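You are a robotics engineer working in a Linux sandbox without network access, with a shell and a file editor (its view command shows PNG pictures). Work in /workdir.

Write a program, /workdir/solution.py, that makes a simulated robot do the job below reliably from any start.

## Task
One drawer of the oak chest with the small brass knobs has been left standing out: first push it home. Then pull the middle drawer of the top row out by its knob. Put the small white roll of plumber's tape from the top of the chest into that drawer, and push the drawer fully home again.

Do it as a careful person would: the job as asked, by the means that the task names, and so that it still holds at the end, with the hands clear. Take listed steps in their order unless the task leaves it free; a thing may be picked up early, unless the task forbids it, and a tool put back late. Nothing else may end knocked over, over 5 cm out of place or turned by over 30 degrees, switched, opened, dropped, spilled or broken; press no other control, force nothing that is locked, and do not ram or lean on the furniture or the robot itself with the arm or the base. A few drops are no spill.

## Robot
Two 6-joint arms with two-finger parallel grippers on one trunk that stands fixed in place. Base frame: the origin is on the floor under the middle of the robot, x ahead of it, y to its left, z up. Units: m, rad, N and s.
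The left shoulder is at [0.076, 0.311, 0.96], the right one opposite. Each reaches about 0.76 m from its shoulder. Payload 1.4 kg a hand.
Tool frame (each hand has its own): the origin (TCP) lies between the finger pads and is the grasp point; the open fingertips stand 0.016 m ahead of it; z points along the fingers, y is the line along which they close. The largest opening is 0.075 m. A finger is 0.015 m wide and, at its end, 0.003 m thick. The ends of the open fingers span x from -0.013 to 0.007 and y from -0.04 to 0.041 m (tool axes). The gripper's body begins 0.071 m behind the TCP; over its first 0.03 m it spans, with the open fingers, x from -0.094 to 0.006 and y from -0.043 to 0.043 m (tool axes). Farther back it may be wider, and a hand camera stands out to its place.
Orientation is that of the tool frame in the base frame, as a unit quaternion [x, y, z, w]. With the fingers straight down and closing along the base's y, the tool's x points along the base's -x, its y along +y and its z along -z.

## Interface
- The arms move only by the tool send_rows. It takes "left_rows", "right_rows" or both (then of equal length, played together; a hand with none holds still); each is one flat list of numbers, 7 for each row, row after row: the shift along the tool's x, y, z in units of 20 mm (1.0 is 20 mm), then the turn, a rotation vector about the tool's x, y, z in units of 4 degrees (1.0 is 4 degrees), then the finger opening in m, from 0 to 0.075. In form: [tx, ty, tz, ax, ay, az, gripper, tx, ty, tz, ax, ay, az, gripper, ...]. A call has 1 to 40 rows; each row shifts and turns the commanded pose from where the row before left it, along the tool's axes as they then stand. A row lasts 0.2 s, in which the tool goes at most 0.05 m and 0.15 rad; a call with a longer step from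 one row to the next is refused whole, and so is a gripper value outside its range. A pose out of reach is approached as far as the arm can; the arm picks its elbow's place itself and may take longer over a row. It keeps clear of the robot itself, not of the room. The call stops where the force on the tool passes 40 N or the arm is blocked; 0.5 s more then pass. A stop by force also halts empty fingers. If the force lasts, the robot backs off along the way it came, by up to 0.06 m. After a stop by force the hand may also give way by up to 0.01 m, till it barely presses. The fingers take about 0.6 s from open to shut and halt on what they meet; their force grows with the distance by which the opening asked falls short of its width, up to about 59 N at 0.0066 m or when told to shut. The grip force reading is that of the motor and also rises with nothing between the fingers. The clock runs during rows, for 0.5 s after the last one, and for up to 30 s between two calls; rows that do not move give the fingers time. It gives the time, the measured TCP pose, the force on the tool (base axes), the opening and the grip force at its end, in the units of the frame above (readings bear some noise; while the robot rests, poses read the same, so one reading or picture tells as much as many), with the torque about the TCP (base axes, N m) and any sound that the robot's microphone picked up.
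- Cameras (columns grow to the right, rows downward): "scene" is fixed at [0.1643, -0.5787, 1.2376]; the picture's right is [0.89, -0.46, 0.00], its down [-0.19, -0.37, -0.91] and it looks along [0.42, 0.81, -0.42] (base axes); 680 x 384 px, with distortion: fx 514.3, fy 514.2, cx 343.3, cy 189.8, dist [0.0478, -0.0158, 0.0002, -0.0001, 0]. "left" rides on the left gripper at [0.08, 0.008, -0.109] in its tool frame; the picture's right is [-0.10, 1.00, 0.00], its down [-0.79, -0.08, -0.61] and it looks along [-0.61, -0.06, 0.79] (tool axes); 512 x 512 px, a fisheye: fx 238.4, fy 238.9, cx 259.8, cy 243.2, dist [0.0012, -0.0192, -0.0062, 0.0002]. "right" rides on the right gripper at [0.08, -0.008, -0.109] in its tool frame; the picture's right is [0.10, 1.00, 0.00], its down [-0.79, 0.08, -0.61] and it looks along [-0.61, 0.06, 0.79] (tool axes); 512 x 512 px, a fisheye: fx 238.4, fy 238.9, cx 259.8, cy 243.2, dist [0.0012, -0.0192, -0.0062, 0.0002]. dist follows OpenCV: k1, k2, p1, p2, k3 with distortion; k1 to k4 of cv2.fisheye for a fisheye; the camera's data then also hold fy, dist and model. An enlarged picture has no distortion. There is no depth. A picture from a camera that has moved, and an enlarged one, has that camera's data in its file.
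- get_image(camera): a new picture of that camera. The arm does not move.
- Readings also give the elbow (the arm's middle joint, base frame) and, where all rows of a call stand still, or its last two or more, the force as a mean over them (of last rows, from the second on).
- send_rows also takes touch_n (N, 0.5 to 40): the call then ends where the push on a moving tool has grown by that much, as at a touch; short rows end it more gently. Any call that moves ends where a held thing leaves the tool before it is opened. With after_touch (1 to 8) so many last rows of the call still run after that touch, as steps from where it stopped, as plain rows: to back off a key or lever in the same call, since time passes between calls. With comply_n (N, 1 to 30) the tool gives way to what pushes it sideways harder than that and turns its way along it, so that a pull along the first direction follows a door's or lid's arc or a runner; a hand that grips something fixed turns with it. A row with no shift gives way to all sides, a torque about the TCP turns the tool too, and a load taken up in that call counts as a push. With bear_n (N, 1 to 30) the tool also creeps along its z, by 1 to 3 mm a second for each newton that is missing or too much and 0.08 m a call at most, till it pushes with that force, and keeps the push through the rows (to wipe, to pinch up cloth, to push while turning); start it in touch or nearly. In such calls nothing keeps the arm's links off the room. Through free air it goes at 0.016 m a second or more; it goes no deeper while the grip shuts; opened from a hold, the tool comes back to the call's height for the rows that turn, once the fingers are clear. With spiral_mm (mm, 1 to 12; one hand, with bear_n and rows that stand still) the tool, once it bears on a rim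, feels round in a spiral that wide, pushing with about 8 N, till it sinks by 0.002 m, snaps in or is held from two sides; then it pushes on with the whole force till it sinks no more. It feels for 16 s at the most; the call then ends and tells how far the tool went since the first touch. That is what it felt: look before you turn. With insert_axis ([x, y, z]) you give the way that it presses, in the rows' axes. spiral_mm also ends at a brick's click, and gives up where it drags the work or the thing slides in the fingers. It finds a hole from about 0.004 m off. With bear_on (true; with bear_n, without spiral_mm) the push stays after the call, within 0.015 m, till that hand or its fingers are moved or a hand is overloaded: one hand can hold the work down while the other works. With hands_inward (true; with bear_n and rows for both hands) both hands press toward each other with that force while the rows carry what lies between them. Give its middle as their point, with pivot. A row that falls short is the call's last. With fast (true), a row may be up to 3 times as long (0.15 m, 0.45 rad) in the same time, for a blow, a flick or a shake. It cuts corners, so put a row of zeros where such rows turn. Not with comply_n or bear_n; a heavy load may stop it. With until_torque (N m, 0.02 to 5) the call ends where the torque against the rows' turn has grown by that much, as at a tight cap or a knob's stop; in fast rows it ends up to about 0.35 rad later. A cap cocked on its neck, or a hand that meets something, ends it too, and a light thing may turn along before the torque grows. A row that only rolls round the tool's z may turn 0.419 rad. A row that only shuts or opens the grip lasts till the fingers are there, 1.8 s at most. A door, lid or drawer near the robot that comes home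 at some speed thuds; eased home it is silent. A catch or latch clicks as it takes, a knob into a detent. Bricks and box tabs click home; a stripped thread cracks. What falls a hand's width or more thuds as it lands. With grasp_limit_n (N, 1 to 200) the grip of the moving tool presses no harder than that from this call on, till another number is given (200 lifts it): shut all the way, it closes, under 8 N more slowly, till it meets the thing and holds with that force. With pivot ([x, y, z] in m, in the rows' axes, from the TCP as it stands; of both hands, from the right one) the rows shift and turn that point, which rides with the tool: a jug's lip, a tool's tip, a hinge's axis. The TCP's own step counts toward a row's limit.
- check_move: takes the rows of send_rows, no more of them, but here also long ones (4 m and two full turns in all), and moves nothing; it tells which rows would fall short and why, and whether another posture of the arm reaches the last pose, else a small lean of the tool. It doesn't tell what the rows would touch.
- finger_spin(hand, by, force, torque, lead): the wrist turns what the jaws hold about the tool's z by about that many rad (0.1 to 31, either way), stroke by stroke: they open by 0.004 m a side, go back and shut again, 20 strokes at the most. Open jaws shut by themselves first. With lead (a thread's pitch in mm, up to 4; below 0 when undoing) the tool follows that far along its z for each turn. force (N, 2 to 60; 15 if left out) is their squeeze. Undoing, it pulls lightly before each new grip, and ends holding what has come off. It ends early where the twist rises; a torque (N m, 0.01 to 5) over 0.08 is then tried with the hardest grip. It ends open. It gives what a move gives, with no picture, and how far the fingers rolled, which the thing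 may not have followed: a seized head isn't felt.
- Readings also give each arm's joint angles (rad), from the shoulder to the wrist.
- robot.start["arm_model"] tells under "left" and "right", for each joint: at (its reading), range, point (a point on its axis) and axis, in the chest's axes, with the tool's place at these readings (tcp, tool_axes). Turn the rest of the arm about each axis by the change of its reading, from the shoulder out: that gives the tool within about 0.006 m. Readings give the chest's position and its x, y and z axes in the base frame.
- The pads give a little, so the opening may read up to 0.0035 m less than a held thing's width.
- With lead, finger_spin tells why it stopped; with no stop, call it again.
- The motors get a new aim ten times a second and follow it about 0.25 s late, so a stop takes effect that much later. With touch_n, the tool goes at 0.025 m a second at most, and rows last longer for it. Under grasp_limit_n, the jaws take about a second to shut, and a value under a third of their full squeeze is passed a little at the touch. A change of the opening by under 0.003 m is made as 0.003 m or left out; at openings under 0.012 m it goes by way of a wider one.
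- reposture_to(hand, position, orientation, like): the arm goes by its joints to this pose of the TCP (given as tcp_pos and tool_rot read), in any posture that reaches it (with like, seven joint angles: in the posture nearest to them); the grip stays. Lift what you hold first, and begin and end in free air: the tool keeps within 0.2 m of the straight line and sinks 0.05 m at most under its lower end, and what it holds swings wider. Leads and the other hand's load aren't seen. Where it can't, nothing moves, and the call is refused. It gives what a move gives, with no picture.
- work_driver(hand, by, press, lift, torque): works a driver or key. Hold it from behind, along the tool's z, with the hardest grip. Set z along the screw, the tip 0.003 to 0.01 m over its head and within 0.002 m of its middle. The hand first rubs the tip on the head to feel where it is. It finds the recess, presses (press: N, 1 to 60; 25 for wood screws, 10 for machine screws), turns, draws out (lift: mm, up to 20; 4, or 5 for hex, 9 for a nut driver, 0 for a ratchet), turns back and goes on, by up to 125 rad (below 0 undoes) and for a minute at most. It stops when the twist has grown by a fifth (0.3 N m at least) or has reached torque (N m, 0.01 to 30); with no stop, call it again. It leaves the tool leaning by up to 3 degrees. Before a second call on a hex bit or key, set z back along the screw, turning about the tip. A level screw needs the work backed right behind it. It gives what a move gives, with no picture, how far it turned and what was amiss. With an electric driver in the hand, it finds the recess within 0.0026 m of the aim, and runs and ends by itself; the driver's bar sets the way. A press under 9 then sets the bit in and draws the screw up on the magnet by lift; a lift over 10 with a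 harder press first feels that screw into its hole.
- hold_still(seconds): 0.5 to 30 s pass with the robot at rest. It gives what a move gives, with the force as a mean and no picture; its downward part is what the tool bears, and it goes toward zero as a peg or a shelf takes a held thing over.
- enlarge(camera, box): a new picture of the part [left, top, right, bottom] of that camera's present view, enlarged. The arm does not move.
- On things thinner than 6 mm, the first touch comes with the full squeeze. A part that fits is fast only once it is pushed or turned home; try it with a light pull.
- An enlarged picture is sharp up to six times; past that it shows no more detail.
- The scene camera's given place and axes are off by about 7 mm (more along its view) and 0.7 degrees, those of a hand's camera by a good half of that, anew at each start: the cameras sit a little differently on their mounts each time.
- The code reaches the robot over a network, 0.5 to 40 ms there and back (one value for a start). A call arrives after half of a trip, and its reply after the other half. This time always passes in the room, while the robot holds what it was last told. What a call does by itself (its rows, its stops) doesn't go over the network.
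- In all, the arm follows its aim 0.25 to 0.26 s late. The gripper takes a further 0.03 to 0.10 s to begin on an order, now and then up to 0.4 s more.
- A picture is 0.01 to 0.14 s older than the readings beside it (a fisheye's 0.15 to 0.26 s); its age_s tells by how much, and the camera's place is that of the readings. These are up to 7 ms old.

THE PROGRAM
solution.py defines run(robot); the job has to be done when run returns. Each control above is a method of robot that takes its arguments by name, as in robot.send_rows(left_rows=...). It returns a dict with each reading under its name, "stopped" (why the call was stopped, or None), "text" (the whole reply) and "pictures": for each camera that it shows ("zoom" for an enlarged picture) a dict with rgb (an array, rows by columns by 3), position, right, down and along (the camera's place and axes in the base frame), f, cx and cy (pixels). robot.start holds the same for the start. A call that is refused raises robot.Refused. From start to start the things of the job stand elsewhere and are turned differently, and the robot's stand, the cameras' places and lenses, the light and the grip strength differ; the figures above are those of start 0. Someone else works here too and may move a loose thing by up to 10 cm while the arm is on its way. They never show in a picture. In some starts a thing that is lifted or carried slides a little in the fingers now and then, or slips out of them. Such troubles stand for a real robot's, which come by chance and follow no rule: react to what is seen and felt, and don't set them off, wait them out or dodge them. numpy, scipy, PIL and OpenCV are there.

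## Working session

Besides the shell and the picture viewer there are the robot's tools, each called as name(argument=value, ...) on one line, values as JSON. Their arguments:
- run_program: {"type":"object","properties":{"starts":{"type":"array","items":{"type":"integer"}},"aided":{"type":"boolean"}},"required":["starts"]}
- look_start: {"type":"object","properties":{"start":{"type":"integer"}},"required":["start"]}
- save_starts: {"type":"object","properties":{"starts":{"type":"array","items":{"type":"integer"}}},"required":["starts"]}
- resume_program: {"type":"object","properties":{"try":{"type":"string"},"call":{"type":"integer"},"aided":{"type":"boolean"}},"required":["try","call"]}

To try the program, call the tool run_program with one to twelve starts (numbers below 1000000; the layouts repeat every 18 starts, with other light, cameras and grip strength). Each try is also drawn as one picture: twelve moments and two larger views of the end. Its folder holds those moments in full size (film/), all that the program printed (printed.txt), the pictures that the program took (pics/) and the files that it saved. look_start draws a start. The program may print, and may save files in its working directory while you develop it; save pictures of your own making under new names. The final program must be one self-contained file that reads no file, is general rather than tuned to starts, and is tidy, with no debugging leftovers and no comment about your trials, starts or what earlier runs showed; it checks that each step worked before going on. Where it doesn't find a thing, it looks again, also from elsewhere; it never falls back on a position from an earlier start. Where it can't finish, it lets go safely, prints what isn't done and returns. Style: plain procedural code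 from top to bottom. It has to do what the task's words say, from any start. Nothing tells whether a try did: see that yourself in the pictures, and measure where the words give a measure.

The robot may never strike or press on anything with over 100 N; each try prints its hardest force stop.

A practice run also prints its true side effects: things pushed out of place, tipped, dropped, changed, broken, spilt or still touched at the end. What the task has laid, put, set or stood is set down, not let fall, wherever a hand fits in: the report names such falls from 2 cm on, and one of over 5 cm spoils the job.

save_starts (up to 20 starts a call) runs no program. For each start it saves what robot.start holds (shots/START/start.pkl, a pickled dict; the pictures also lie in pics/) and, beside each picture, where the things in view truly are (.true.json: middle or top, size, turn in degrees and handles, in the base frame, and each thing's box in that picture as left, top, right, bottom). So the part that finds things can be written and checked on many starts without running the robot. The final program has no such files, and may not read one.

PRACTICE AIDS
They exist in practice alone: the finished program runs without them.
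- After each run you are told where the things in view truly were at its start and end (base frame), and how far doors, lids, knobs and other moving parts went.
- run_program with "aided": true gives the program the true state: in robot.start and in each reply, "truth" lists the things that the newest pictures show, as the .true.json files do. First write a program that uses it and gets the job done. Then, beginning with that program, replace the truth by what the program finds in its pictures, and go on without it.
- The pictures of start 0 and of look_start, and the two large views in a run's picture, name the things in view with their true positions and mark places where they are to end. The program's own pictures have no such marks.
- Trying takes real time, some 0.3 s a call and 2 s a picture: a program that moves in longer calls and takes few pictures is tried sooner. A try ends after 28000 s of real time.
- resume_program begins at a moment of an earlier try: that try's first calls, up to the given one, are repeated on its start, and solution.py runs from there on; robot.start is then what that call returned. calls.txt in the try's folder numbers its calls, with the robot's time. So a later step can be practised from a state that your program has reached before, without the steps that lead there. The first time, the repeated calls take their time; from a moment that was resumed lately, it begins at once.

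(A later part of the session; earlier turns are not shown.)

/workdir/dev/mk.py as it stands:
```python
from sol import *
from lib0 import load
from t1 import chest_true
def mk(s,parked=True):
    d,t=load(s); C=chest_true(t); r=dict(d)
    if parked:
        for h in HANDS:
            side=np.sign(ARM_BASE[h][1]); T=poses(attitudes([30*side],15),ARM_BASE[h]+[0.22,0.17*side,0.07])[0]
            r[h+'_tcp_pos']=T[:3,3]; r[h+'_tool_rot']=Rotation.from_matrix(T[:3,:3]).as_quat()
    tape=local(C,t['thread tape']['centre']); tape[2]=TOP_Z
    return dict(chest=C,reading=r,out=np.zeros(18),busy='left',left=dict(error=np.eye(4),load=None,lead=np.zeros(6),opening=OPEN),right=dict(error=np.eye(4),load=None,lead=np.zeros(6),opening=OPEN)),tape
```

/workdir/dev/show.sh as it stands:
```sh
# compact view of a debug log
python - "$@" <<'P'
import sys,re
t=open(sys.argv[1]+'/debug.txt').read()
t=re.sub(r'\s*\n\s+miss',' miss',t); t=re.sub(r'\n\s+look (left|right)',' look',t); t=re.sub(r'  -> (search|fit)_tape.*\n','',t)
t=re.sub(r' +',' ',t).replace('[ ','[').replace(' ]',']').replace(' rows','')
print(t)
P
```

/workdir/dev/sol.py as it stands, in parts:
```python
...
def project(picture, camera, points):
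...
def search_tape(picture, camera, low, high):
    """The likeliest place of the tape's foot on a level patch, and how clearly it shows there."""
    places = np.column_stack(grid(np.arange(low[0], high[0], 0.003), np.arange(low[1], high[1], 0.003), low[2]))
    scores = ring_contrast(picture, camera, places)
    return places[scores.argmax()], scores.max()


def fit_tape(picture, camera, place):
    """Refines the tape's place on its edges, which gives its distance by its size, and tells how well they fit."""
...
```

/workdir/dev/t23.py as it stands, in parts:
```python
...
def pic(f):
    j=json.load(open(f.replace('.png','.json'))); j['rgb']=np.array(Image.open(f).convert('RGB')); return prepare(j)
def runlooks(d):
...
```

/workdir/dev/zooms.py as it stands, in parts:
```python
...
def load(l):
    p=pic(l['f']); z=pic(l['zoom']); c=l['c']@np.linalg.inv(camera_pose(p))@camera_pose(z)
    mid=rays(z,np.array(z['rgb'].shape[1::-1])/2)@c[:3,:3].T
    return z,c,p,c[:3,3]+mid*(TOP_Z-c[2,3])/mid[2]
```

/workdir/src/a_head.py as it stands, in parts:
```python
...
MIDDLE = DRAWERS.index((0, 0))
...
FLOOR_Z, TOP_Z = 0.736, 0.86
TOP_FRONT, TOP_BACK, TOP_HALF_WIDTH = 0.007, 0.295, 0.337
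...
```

```bash
cd /workdir/dev; cat t23.py; echo ------; cat zooms.py; echo ------; cat t28.py; echo -----; cat t16.py; ls ../runs; ls ../runs/015_start42 ../runs/015_start42/pics | head -80; nproc
```

```text
from sol import *
import pickle,json,glob,sys,os
from PIL import Image
np.set_printoptions(precision=1,suppress=True,linewidth=250)
def pic(f):
    j=json.load(open(f.replace('.png','.json'))); j['rgb']=np.array(Image.open(f).convert('RGB')); return prepare(j)
def runlooks(d):
    L=pickle.load(open(d+'/looks.pkl','rb'))
    fs=[f for f in sorted(glob.glob(d+'/pics/*.png')) if not os.path.basename(f).startswith('000')]
    out=[];k=0
    for f in fs:
        if 'zoom' in f: out[-1]['zoom']=f
        elif k<len(L):
            n,hand,c,o,mount,load,r=L[k]; k+=1
            out.append(dict(n=n,hand=hand,c=c,out=o,mount=mount,r=r,f=f))
    return out
if __name__=='__main__':
  for l in runlooks(sys.argv[1]):
    p=pic(l['f']); h=l['hand']; job=dict(reading=l['r']); T=read_tool(job,h)
    m=find_mount(p,T,width(job,h)); nom=np.linalg.inv(T)@camera_pose(p)
    print(l['n'],h,os.path.basename(l['f']),'w%.0f'%(1000*width(job,h)),'used',1000*(l['mount']-nom)[:3,3],'here',1000*(m-nom)[:3,3])
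------
# cache of all zoom sightings: (name, zoom picture, camera, fisheye picture, camera, truth)
from t23 import *
import re
def collect(runs):
    out=[]
    for run in runs:
        if not os.path.exists(run+'/looks.pkl'): continue
        t=open(run+'/debug.txt').read()
        for l in runlooks(run):
            if 'zoom' not in l: continue
            m=re.search(r'#%d enlarge.*TAPE \[(.*?)\]'%(l['n']+1),t)
            tr=np.array(m.group(1).split(),float)/1000*[1,1,0]+TOP_Z*Z if m else None
            out.append((run[-11:].split('/')[-1]+' #%d %s'%(l['n'],l['hand'][0]),l,tr))
    return out
def load(l):
    p=pic(l['f']); z=pic(l['zoom']); c=l['c']@np.linalg.inv(camera_pose(p))@camera_pose(z)
    mid=rays(z,np.array(z['rgb'].shape[1::-1])/2)@c[:3,:3].T
    return z,c,p,c[:3,3]+mid*(TOP_Z-c[2,3])/mid[2]
------
# label view poses for both hands in each layout
from mk import *
import sol
np.set_printoptions(precision=0,suppress=True,linewidth=250)
def desc(T): return '%s h%.0f t%.0f'%(1000*T[:3,3],np.degrees(np.arctan2(-T[0,1],T[1,1])),np.degrees(np.arccos(-T[2,2])))
seen=set()
for s in range(18):
    job,tape=mk(s); key=tuple(job['chest'].round(2).ravel())
    if key in seen: continue
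    seen.add(key); job['out'][1]=0.19 if s!=1 else 0.14
    for h in HANDS:
        job[h]['mount']=pose(np.eye(3),[0.08,0,-0.109]); got=[]; job['busy']=h
        sol.travel=lambda j,h,T: got.append(desc(T)); sol.look=lambda *a: None
        list(new_views(job,h,BEFORE_LABELS)); print(s,h,got)
-----
from mk import *
import time,sys
np.set_printoptions(precision=3,suppress=True,linewidth=250)
def desc(T):
    z=T[:3,2]; return 'h%.0f t%.0f yz%.0f'%(np.degrees(np.arctan2(-T[0,1],T[1,1])),np.degrees(np.arccos(-z[2])),np.degrees(np.arcsin(T[2,1])))
def cl(job,h,T,o,t=True):
    g,s=clearance(job,h,T[None],o,t); return '(%.0f,%.2f)'%(1000*g[0],s[0])
for s in map(int,sys.argv[1:]) if sys.argv[1:] else range(18):
    job,tape=mk(s); job['out'][0]=0.12; t0=time.time()
    h,a,b=plan_push(job,0); o=f'{s:2d} push {h[0]} {desc(a)} {cl(job,h,a,0)}'; job['out'][0]=0; job['busy']=h
    for _ in range(2):
        h,g,far=plan_pull(job)
        if far-job['out'][1]>0.015: o+=f' | pull {h[0]} {desc(g)} {far:.3f} {cl(job,h,g,0.05)}'; job['out'][1]=far-0.003; job['busy']=h
    h,T=plan_grasp(job,tape)
    try:
        if h is None:
            h,T,sh=plan_drag(job,tape); o+=f' | drag {h[0]} {desc(T)} {cl(job,h,T,0)} {tape[:2]}+{sh[:2]}'; tape=tape+sh; job['busy']=h; h,T=plan_grasp(job,tape)
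        o+=f' | grasp {h[0]} {desc(T)} {cl(job,h,T,OPEN)}'; job['busy']=h
        R,m=plan_release(job,h,held(T,tape)); o+=f' | rel {desc(R)} {cl(job,h,R,0.06,False)} {m:.2f}'
    except Exception as e: o+=' !! '+str(e)
    h,a,b=plan_push(job,1); o+=f' | push {h[0]} {desc(a)} {cl(job,h,a,0)}'
    print(o,'%.0fs'%(time.time()-t0),flush=True)
003_start14
004_start2
005_start32
006_start27
007_start14
007_start5
007_start9
008_start14
008_start5
008_start9
009_start13
009_start5
010_start0
010_start13
011_start1
011_start11
011_start13
011_start3
012_start0
013_start0
013_start1
013_start10
013_start12
013_start6
013_start7
014_start37
014_start40
014_start43
014_start44
014_start47
014_start51
014_start52
014_start53
015_start36
015_start38
015_start39
015_start41
015_start42
015_start45
015_start46
015_start48
015_start49
015_start50
015_start55
015_start65
../runs/015_start42:
calls.txt
debug.txt
film
film.png
looks.pkl
pics
printed.txt
solution.py

../runs/015_start42/pics:
000_left.json
000_left.png
000_right.json
000_right.png
000_scene.json
000_scene.png
001_right.json
001_right.png
005_right.json
005_right.png
020_right.json
020_right.png
025_right.json
025_right.png
029_right.json
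029_right.png
039_right.json
039_right.png
040_right.json
040_right.png
042_right.json
042_right.png
046_right.json
046_right.png
047_zoom.json
047_zoom.png
049_right.json
049_right.png
050_zoom.json
050_zoom.png
064_right.json
064_right.png
068_right.json
068_right.png
069_zoom.json
069_zoom.png
072_right.json
072_right.png
2
```

```bash
cd /workdir; sh dev/show.sh runs/015_start48 | cut -c1-200 | sed -n '/put_tape_away/,$p' | head -120; cat runs/015_start48/printed.txt
```

```text
== put_tape_away 
 #37 get_image look labels 8 used [0.1 -0.2 -0. -0. -0. -0.]
== travel right <[-34.1 3.6 988.] h-0 t45 r0>
 #38 68.6 r 11 <[-33.6 1.7 989.4] h-1 t44 r1> w75.0 F[1.1 1.1 -0.4] miss [0.5 -1.9 1.4 1.2 1. -1.2] slack 0.12
 #39 get_image look labels 4 used [-4.1 -0.5 -0.2 -0.1 0.2 -0.]
 -> find_tape [109. 128. 860.]
 -> plan_grasp None None
== drag_nearer [109. 128. 860.]
 -> plan_drag left <[99.7 133.4 875.4] h-120 t42 r42> [-53.5 -3.6 0.]
== travel right <[-325. -438.7 1021.] h-26 t13 r-3>
 #40 74.2 r 18 <[-322.5 -426.6 1026.7] h-27 t12 r-1> w75.0 F[-2.6 1.9 -1.5] miss [2.5 12. 5.7 2.7 -0.7 -1.1] slack 0.26
 #41 75.5 r 2 <[-325.7 -439.1 1022.] h-26 t13 r-4> w75.0 F[2.5 -1.1 2.4] miss [-0.8 -0.4 1. -0.1 0.3 0.3] slack 0.29
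== travel left <[39.1 168.4 965.4] h-120 t42 r42>
 #42 81.3 l 24 <[50.2 182.1 977.9] h-121 t46 r46> w75.0 F[-5.6 0.4 -1.] miss [11.1 13.8 12.5 1.1 -5. 2.5] slack 0.25
 #43 82.9 l 3 <[39.6 168. 966.1] h-120 t42 r42> w75.0 F[-4.1 1.1 -1.3] miss [0.5 -0.4 0.7 -0.4 -0.1 -0.2] slack 0.25
 #44 get_image look labels 0 UNUSED [0. 0. 0. 0. 0. 0.]
 #45 enlarge 
 -> sight_tape [129.1 146.3 864.8]
 #46 85.7 l 8 <[112.1 158.1 942.3] h-120 t42 r42> w75.0 F[-7.1 0. -1.2] miss [0.9 1.4 2.1 0.2 -0.1 0.1] slack 0.02
 #47 get_image look labels 0 UNUSED [0. 0. 0. 0. 0. 0.]
 #48 enlarge 
 -> sight_tape [123.7 158.3 874.1]
 #49 87.8 l 3 <[112. 157.8 939.9] h-120 t42 r42> w0.0 F[-5.3 1.3 -0.6] 
 #50 89.6 l 4 <[114.1 162.5 904.4] h-120 t41 r41> w0.0 F[9.7 -2.4 0.3] miss [-0.3 -1.1 -5.1 0. 0.6 -0.3] slack 0.11
 #51 90.7 l 1 <[114.4 164.5 908.6] h-120 t42 r42> w0.0 F[8.9 -2.4 0.] miss [-0.1 0.8 -0.9 0.1 0.1 0.1] slack 0.11
 #52 92.5 l 4 <[114.8 160.1 890.9] h-120 t43 r43> w0.0 F[2.4 0. 1.4] miss [0.4 -3.6 1.4 -0.4 -0.4 -0.5] slack 0.16
 #53 93.6 l 1 <[115. 163.1 891.] h-120 t42 r42> w0.0 F[-5.7 1.4 0.1] miss [0.6 -0.5 1.5 -0.2 -0.3 -0.1] slack 0.16
 #54 96.0 l 7 <[59.5 157. 886.2] h-120 t42 r42> w0.0 F[6. -1. -1.1] miss [-1.4 -3. -3.3 -0.1 0.4 -0.2] slack 0.26
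 #55 98.1 l 6 <[58.5 157. 945.3] h-120 t42 r42> w0.0 F[0.3 1. -3.] miss [-1. 0. -1. -0.1 0.1 0.1] slack 0.26
 #56 get_image look labels 0 UNUSED [0. 0. 0. 0. 0. 0.]
 -> find_tape [112. 146. 860.]
 -> plan_grasp None None
== drag_nearer [112. 146. 860.]
 -> plan_drag left <[102.7 151.4 875.4] h-120 t42 r42> [-56.5 4.8 0.]
== travel left <[42.1 186.4 965.4] h-120 t42 r42>
 #57 100.2 l 2 <[41.7 187.2 966.2] h-120 t42 r42> w75.0 F[3.9 -1.2 -0.3] miss [-0.4 0.8 0.8 -0.1 -0.1 0.] slack 0.22
 #58 get_image look labels 0 UNUSED [0. 0. 0. 0. 0. 0.]
 #59 enlarge 
 -> sight_tape [109.9 151.4 865.1]
 #60 102.8 l 7 <[92.1 161.4 943.7] h-120 t42 r42> w75.0 F[-7.3 2.4 -1.2] miss [0.2 -0.3 3.2 0. -0.2 -0.3] slack 0.20
 #61 104.0 l 1 <[91.6 161. 940.2] h-120 t42 r42> w75.0 F[-2.7 0.6 0.6] miss [-0.3 -0.8 -0.3 0. 0.2 -0.] slack 0.20
 #62 get_image look labels 0 UNUSED [0. 0. 0. 0. 0. 0.]
 #63 enlarge 
 -> sight_tape [108.7 151.7 867.5]
 #64 106.2 l 3 <[90.9 161.4 935.4] h-119 t42 r42> w0.0 F[2.1 -0.8 -0.2] 
 #65 107.9 l 4 <[98.8 155. 906.5] h-120 t42 r42> w0.0 F[-1.4 0.6 1.8] miss [-0.7 -2. 3.6 -0. 0.3 -0.2] slack 0.21
 #66 109.0 l 1 <[99.9 158.1 900.5] h-120 t42 r42> w0.0 F[4.3 -1.7 0.4] miss [0.5 1. -2.4 0. -0.1 -0.] slack 0.23
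 #67 110.2 l 1 <[99.6 155.4 903.7] h-120 t42 r42> w0.0 F[-2.8 0.9 -1.8] miss [0.1 -1.7 0.8 0.1 -0.1 -0.1] slack 0.22
 #68 112.0 l 4 <[100.8 156.9 884.3] h-120 t42 r42> w0.0 F[1.7 -0.1 1.8] miss [1.3 -0.2 1.4 -0.2 -0.4 -0.] slack 0.24
 #69 113.1 l 1 <[99.6 155.4 883.] h-120 t42 r42> w0.0 F[-3.9 1.9 -0.1] miss [0.1 -1.7 0.1 0.1 -0.1 -0.2] slack 0.24
 #70 115.7 l 8 <[48. 158.2 887.2] h-121 t44 r44> w0.0 F[5.9 -1.1 -0.7] miss [5.1 -3.6 4.3 -0.2 -1.7 -0.5] slack 0.25
 #71 117.8 l 6 <[46.1 158.6 941.1] h-121 t43 r43> w0.0 F[1.1 -0.2 -2.1] miss [-1.9 0.4 -6.1 0.2 1. 0.3] slack 0.26
 #72 get_image look labels 0 UNUSED [0. 0. 0. 0. 0. 0.]
 -> find_tape [73. 149. 860.]
 -> plan_release <[-63.4 24.1 768.5] h-80 t36 r10> 0.7413
 -> plan_grasp left <[66.5 150.2 877.1] h-10 t46 r0>
== take_tape left <[66.5 150.2 877.1] h-10 t46 r0> [73. 149. 860.]
== travel left <[-2.5 162.3 937.1] h-10 t46 r0>
 #73 123.4 l 17 <[8.7 147.5 950.2] h-12 t49 r-3> w75.0 F[5.7 -1.6 0.1] miss [11.2 -14.8 13.1 -3.8 -2.6 -2.1] slack 0.44
 #74 124.9 l 3 <[-3.5 163.5 937.8] h-10 t46 r-0> w75.0 F[5.6 -2.2 0.3] miss [-1. 1.2 0.6 -0.1 0.5 0.4] slack 0.45
 #75 get_image look labels 0 UNUSED [0. 0. 0. 0. 0. 0.]
 #76 enlarge 
 -> sight_tape [68.8 155.3 860.]
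 #77 127.8 l 7 <[49.6 159.6 906.6] h-10 t46 r-0> w75.0 F[-5.9 2.2 -0.2] miss [-2.8 1.4 -0.5 0. 0.5 0.] slack 0.29
 #78 128.9 l 1 <[52.6 157.7 908.6] h-10 t46 r0> w75.0 F[-7.2 2. -1.7] miss [0.2 -0.5 1.5 0.2 -0.1 -0.1] slack 0.29
 #79 get_image look labels 0 UNUSED [0. 0. 0. 0. 0. 0.]
 #80 enlarge 
 -> sight_tape [70. 154.7 861.2]
 #81 130.7 l 3 <[63.9 156.1 898.7] h-10 t46 r-0> w75.0 F[-7.5 2.4 -0.5] miss [0.5 0.3 0.3 -0.1 -0.1 0.1] slack 0.25
 #82 132.5 l 4 <[62.5 153.6 878.8] h-10 t46 r0> w75.0 F[-1.2 -0.4 2.4] miss [-1. -2.3 0.4 0.1 0.2 -0.3] slack 0.27
 #83 133.6 l 1 <[63.7 155.4 878.7] h-10 t46 r-0> w75.0 F[3.2 -0.6 1.4] miss [0.3 -0.4 0.4 -0.2 -0. 0.1] slack 0.27
 #84 136.4 l 3 <[64.7 155.8 879.] h-10 t46 r-0> w50.5 F[-3.2 1.5 0.1] 
 #85 138.1 l 4 <[60.5 155.3 907.2] h-10 t45 r-0> w50.5 F[0.8 1.6 -3.] miss [-3. -0.5 -6.1 0.1 0.6 -0.1] slack 0.23
 #86 139.3 l 1 <[64.9 157.5 918.9] h-10 t47 r0> w50.5 F[-6.6 1.3 -1.] miss [1.4 1.6 5.5 -0.1 -0.6 0.] slack 0.22
 #87 140.4 l 1 <[61.8 155.8 910.4] h-10 t45 r0> w50.5 F[-0.3 1. 0.4] miss [-1.7 -0.1 -2.9 0.3 0.6 0.] slack 0.22
 -> take_tape True
== set_into_drawer left
 -> plan_release <[-63.6 22.2 769.1] h-70 t36 r10> 0.7344
== travel left <[-63.6 22.2 928.1] h-70 t36 r10> 0.0800
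 #88 145.2 l 14 <[-59.7 28. 924.6] h-70 t36 r12> w50.5 F[6.1 -3. 0.2] miss [3.8 5.8 -3.5 1.5 -1.7 0.5] slack 0.32
 #89 146.4 l 1 <[-65.7 21.5 931.1] h-70 t36 r10> w50.5 F[-5. 2.5 -1.6] miss [-2.2 -0.7 3. 0.2 0.1 -0.3] slack 0.30
 #90 148.3 l 5 <[-64.5 22.8 889.5] h-70 t36 r10> w50.5 F[0.2 0.1 1.5] miss [-1. 0.5 -0.8 0.3 0.4 0.1] slack 0.37
 #91 150.1 l 4 <[-63.5 21.2 852.2] h-70 t36 r10> w50.5 F[-1.1 0.3 1.8] miss [0. -1. -0.4 -0. 0.1 -0.1] slack 0.41
 #92 151.8 l 4 <[-63.2 21.9 814.8] h-70 t36 r10> w50.5 F[0. -0.7 0.5] miss [0.4 -0.3 -0. -0.1 0.3 -0.] slack 0.44
 #93 153.6 l 4 <[-64.2 20.6 775.3] h-70 t36 r10> w50.3 F[0.1 -0.7 1.5] miss [-0.6 -1.6 -1.8 0. 0.2 -0.1] slack 0.46
 #94 155.1 l 3 <[-64.9 21.1 762.6] h-70 t36 r10> w50.3 F[-1.3 0.1 0.5] miss [-0.8 0.5 -2.7 -0.1 0.1 0.] slack 0.47
 #95 156.7 l 3 <[-59.5 16.7 761.5] h-70 t37 r11> w50.3 F[-5.8 3.3 4.2] miss [4.7 -3.9 9. -0.5 -1.1 -0.] slack 0.46
== let_go left 0.0600
 #96 158.4 l 3 <[-59.7 17. 760.8] h-70 t37 r11> w60.4 F[-5.2 3. 3.6] 
 #97 160.2 l 4 <[-60.2 18.1 792.9] h-70 t37 r10> w60.4 F[-0.9 0.2 -2.2] miss [-0.6 1.1 -7.7 0.2 0.3 0.] slack 0.45
 #98 161.9 l 4 <[-61.3 18.1 839.6] h-70 t37 r11> w60.4 F[-0.9 0.7 -3.] miss [-1.6 1.1 -0.8 0.3 0.1 -0.1] slack 0.42
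 #99 163.7 l 4 <[-59.1 17.6 880.2] h-70 t37 r10> w60.4 F[-0.6 0.8 -3.5] miss [0.6 0.6 -0. 0. 0.1 0.1] slack 0.37
 #100 165.4 l 4 <[-60.8 15.7 925.6] h-70 t37 r11> w60.4 F[-0.8 0.4 -1.9] miss [-1.1 -1.3 5.6 -0.1 -0.6 -0.3] slack 0.31
 #101 get_image look labels 0 UNUSED [0. 0. 0. 0. 0. 0.]
 -> find_tape [-54.6 15. 736.]
== push_home 1
 -> plan_push left <[-207.7 -60. 784.8] h-0 t70 r0> <[-17.1 -60. 784.8] h-0 t70 r0>
== travel left <[-240.2 -40. 809.3] h-0 t70 r0>
 #102 170.4 l 14 <[-233.4 -59.6 813.1] h-2 t69 r-5> w0.0 F[-0.3 3.5 1.8] miss [6.8 -19.6 3.8 -4.6 1. -1.9] slack 0.30
 #103 172.0 l 3 <[-242.2 -36.4 805.4] h0 t69 r1> w0.0 F[1.2 -1.2 -1.5] miss [-2. 3.6 -3.9 1.1 0.5 0.4] slack 0.23
 #104 173.1 l 1 <[-239.7 -38.9 809.1] h0 t70 r-0> w0.0 F[0.7 -2. -2.4] miss [0.5 1.1 -0.2 -0.1 0.1 0.2] slack 0.23
 #105 get_image look labels 10 used [-20.4 -7. 2. -1. -1. -0.8]
 #106 175.7 l 6 <[-213.7 -61.8 787.3] h0 t70 r-0> w0.0 F[-1.4 2.1 1.7] miss [2. -1.8 2.4 -0.4 -0. 0.1] slack 0.29
 #107 177.9 l 6 <[-176.2 -63.4 787.1] h-1 t70 r1> w0.0 F[-8.3 3.1 4.5] miss [-8.1 -3.4 2.3 1.4 -0.1 -0.5] slack 0.34
 #108 180.2 l 7 <[-119.5 -63.4 786.3] h-1 t70 r0> w0.0 F[-8.4 3.7 4.3] miss [0.9 -3.4 1.4 0.1 0.1 -0.5] slack 0.44
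 #109 182.4 l 6 <[-71.9 -63. 785.9] h-0 t70 r-0> w0.0 F[-10.7 3.2 5.1] miss [0.8 -3. 1.1 -0.1 -0.3 -0.4] slack 0.50
 #110 184.6 l 6 <[-23.9 -62.7 786.4] h-0 t70 r-0> w0.0 F[-10.4 4.3 4.5] miss [1.2 -2.7 1.5 -0.1 -0. -0.2] slack 0.41
 #111 185.9 l 2 <[-23.5 -62.2 786.8] h-0 t70 r0> w0.0 F[-2.5 -2.7 0.1] miss [1.6 -2.2 2. 0. 0.2 -0.1] slack 0.41
 #112 188.3 l 7 <[-18.3 -62.5 785.5] h-1 t70 r-0> w0.0 F[-10. 3.4 4.5] miss [-0.8 -2.5 0.7 -0.1 -0.1 -0.6] slack 0.40
 #113 190.6 l 7 <[-12. -62.5 785.1] h-0 t70 r-1> w0.0 F[-10.9 3.6 4.2] miss [0.3 -2.5 0.3 -0.6 -0.3 -0.2] slack 0.38
 #114 193.0 l 7 <[-9.8 -62.8 784.7] h-0 t70 r0> w0.0 F[-15.2 6.3 6.7] ['heard: thud'] miss [-3.8 -2.8 -0.1 0.5 0.3 -0.3] slack 0.36
 #115 195.3 l 7 <[-9.3 -62.7 784.6] h-0 t69 r1> w0.0 F[-17.6 5.9 8.6] miss [-5.5 -2.7 -0.3 1.3 1. -0.4] slack 0.35
 #116 197.1 l 4 <[-10.9 -64.9 785.8] h-2 t68 r4> w0.0 F[-10.4 7.6 3.2] miss [10.4 20.5 -6.9 0.8 0.5 1.9] slack 0.33
 #117 198.8 l 4 <[-73. -65.1 781.7] h-2 t69 r2> w0.0 F[2.8 -3.6 -2.2] miss [7.9 -0.1 -4.1 -1.9 -1.2 -0.4] slack 0.51
 #118 200.0 l 1 <[-80.7 -65.6 787.6] h-2 t68 r3> w0.0 F[2.3 -2.5 -2.1] miss [0.2 -0.7 1.8 -1. -0.5 0.] slack 0.50
 #119 get_image look labels 7 used [-3.5 -0.1 -2.9 0.3 -0.3 0.2]
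 -> measure_drawer 0.0000
== travel left <[-324.1 424.8 1043.5] h35 t18 r-3>
 #120 205.6 l 21 <[-327.6 439.2 1033.9] h33 t18 r-1> w0.0 F[-0.8 -1.9 -2.4] miss [-3.4 14.5 -9.7 1.9 0.7 -1.9] slack 0.25
 #121 206.9 l 2 <[-326.7 424.8 1044.1] h35 t18 r-3> w0.0 F[-0.6 1.1 -1.6] miss [-2.5 0. 0.5 -0.5 0.2 -0.3] slack 0.20
```

```bash
cd /workdir/dev; cat > t29.py <<'E'
# scores of tape candidates in all fisheye looks
from t23 import *
from multiprocessing import Pool
def one(run):
    res=[]
    for l in runlooks(run):
        p=pic(l['f']); c=l['c']
        patches = [([TOP_FRONT, -TOP_HALF_WIDTH, TOP_Z], [TOP_BACK, TOP_HALF_WIDTH])]
        if l['out'][MIDDLE]>0.1: patches.append(([0.04 - l["out"][MIDDLE], -0.075, FLOOR_Z], [0.05, 0.075]))
        for lo,hi in patches:
            pl,s=search_tape(p,c,lo,hi)
            if s>0.3:
                q,f=fit_tape(p,c,pl)
                res.append((run,l['n'],l['f'],pl,s,q,f,project(p,c,pl),np.linalg.norm(pl-c[:3,3])))
    return res
if __name__=='__main__':
    runs=sorted(glob.glob('../runs/01[345]_*'))
    with Pool(2) as P: R=sum(P.map(one,runs),[])
    pickle.dump(R,open('t29.pkl','wb'))
    for r in R: print(r[0][-11:],r[1],1000*r[3],'%.2f'%r[4],1000*(r[5]-r[3]),'%.2f'%r[6],'d%.2f'%r[8])
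E
time python t29.py > t29.out; wc -l t29.out; python - <<'E'
import pickle,numpy as np
R=pickle.load(open('/workdir/dev/t29.pkl','rb'))
s=np.array([[r[4],r[6]] for r in R])
H=np.histogram2d(s[:,0],s[:,1],bins=[np.arange(.3,1.01,.05),np.arange(0,1.01,.1)])[0].astype(int)
for a,h in zip(np.arange(.3,1.01,.05),H): print('%.2f'%a,h)
E
```

```text
392 t29.out
0.30 [ 8 17  8  0  0  0  0  0  0  0]
0.35 [15 38 13  3  0  0  0  0  0  0]
0.40 [18 16 17  3  0  0  0  1  1  0]
0.45 [ 2 16  4  0  0  0  0  0  0  0]
0.50 [3 5 0 0 0 0 0 1 1 0]
0.55 [1 2 0 1 0 0 0 0 0 0]
0.60 [0 1 1 0 0 0 0 0 0 0]
0.65 [0 3 0 0 0 0 0 0 0 0]
0.70 [3 2 0 0 0 0 0 2 0 0]
0.75 [1 2 1 0 0 0 0 0 2 0]
0.80 [0 3 0 0 0 0 0 1 1 1]
0.85 [1 5 0 1 0 0 0 0 2 0]
0.90 [0 0 1 2 0 0 0 0 0 0]
0.95 [ 0  2  1  5  0  4 19 52 54 25]
real	0m38.183s
user	1m11.546s
sys	0m3.723s
```

```bash
cd /workdir/dev; cat > t30.py <<'E'
import pickle,numpy as np,cv2
from PIL import Image
R=pickle.load(open('t29.pkl','rb'))
sel=[r for r in R if (r[4]>0.6 and r[6]<0.6) or (r[4]<0.9 and r[6]>0.5)]
sel.sort(key=lambda r:r[6])
tiles=[]
for r in sel:
    im=np.array(Image.open(r[2]).convert('RGB')); u,v=r[7]; h=int(238*0.05/r[8])
    im=cv2.copyMakeBorder(im,200,200,200,200,0); t=im[int(v)+200-h:int(v)+200+h,int(u)+200-h:int(u)+200+h]
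    t=cv2.resize(t,(150,150),interpolation=cv2.INTER_CUBIC)
    cv2.putText(t,'%.2f %.2f'%(r[4],r[6]),(2,14),0,0.5,(0,255,0),1); cv2.putText(t,'%s #%d'%(r[0][8:].replace('_start',':'),r[1]),(2,145),0,0.45,(0,255,255),1); tiles.append(t)
while len(tiles)%9: tiles.append(tiles[0]*0)
Image.fromarray(np.vstack([np.hstack(tiles[i:i+9]) for i in range(0,len(tiles),9)])).save('/tmp/m.png')
E
python t30.py
```

```text
(no output)
```

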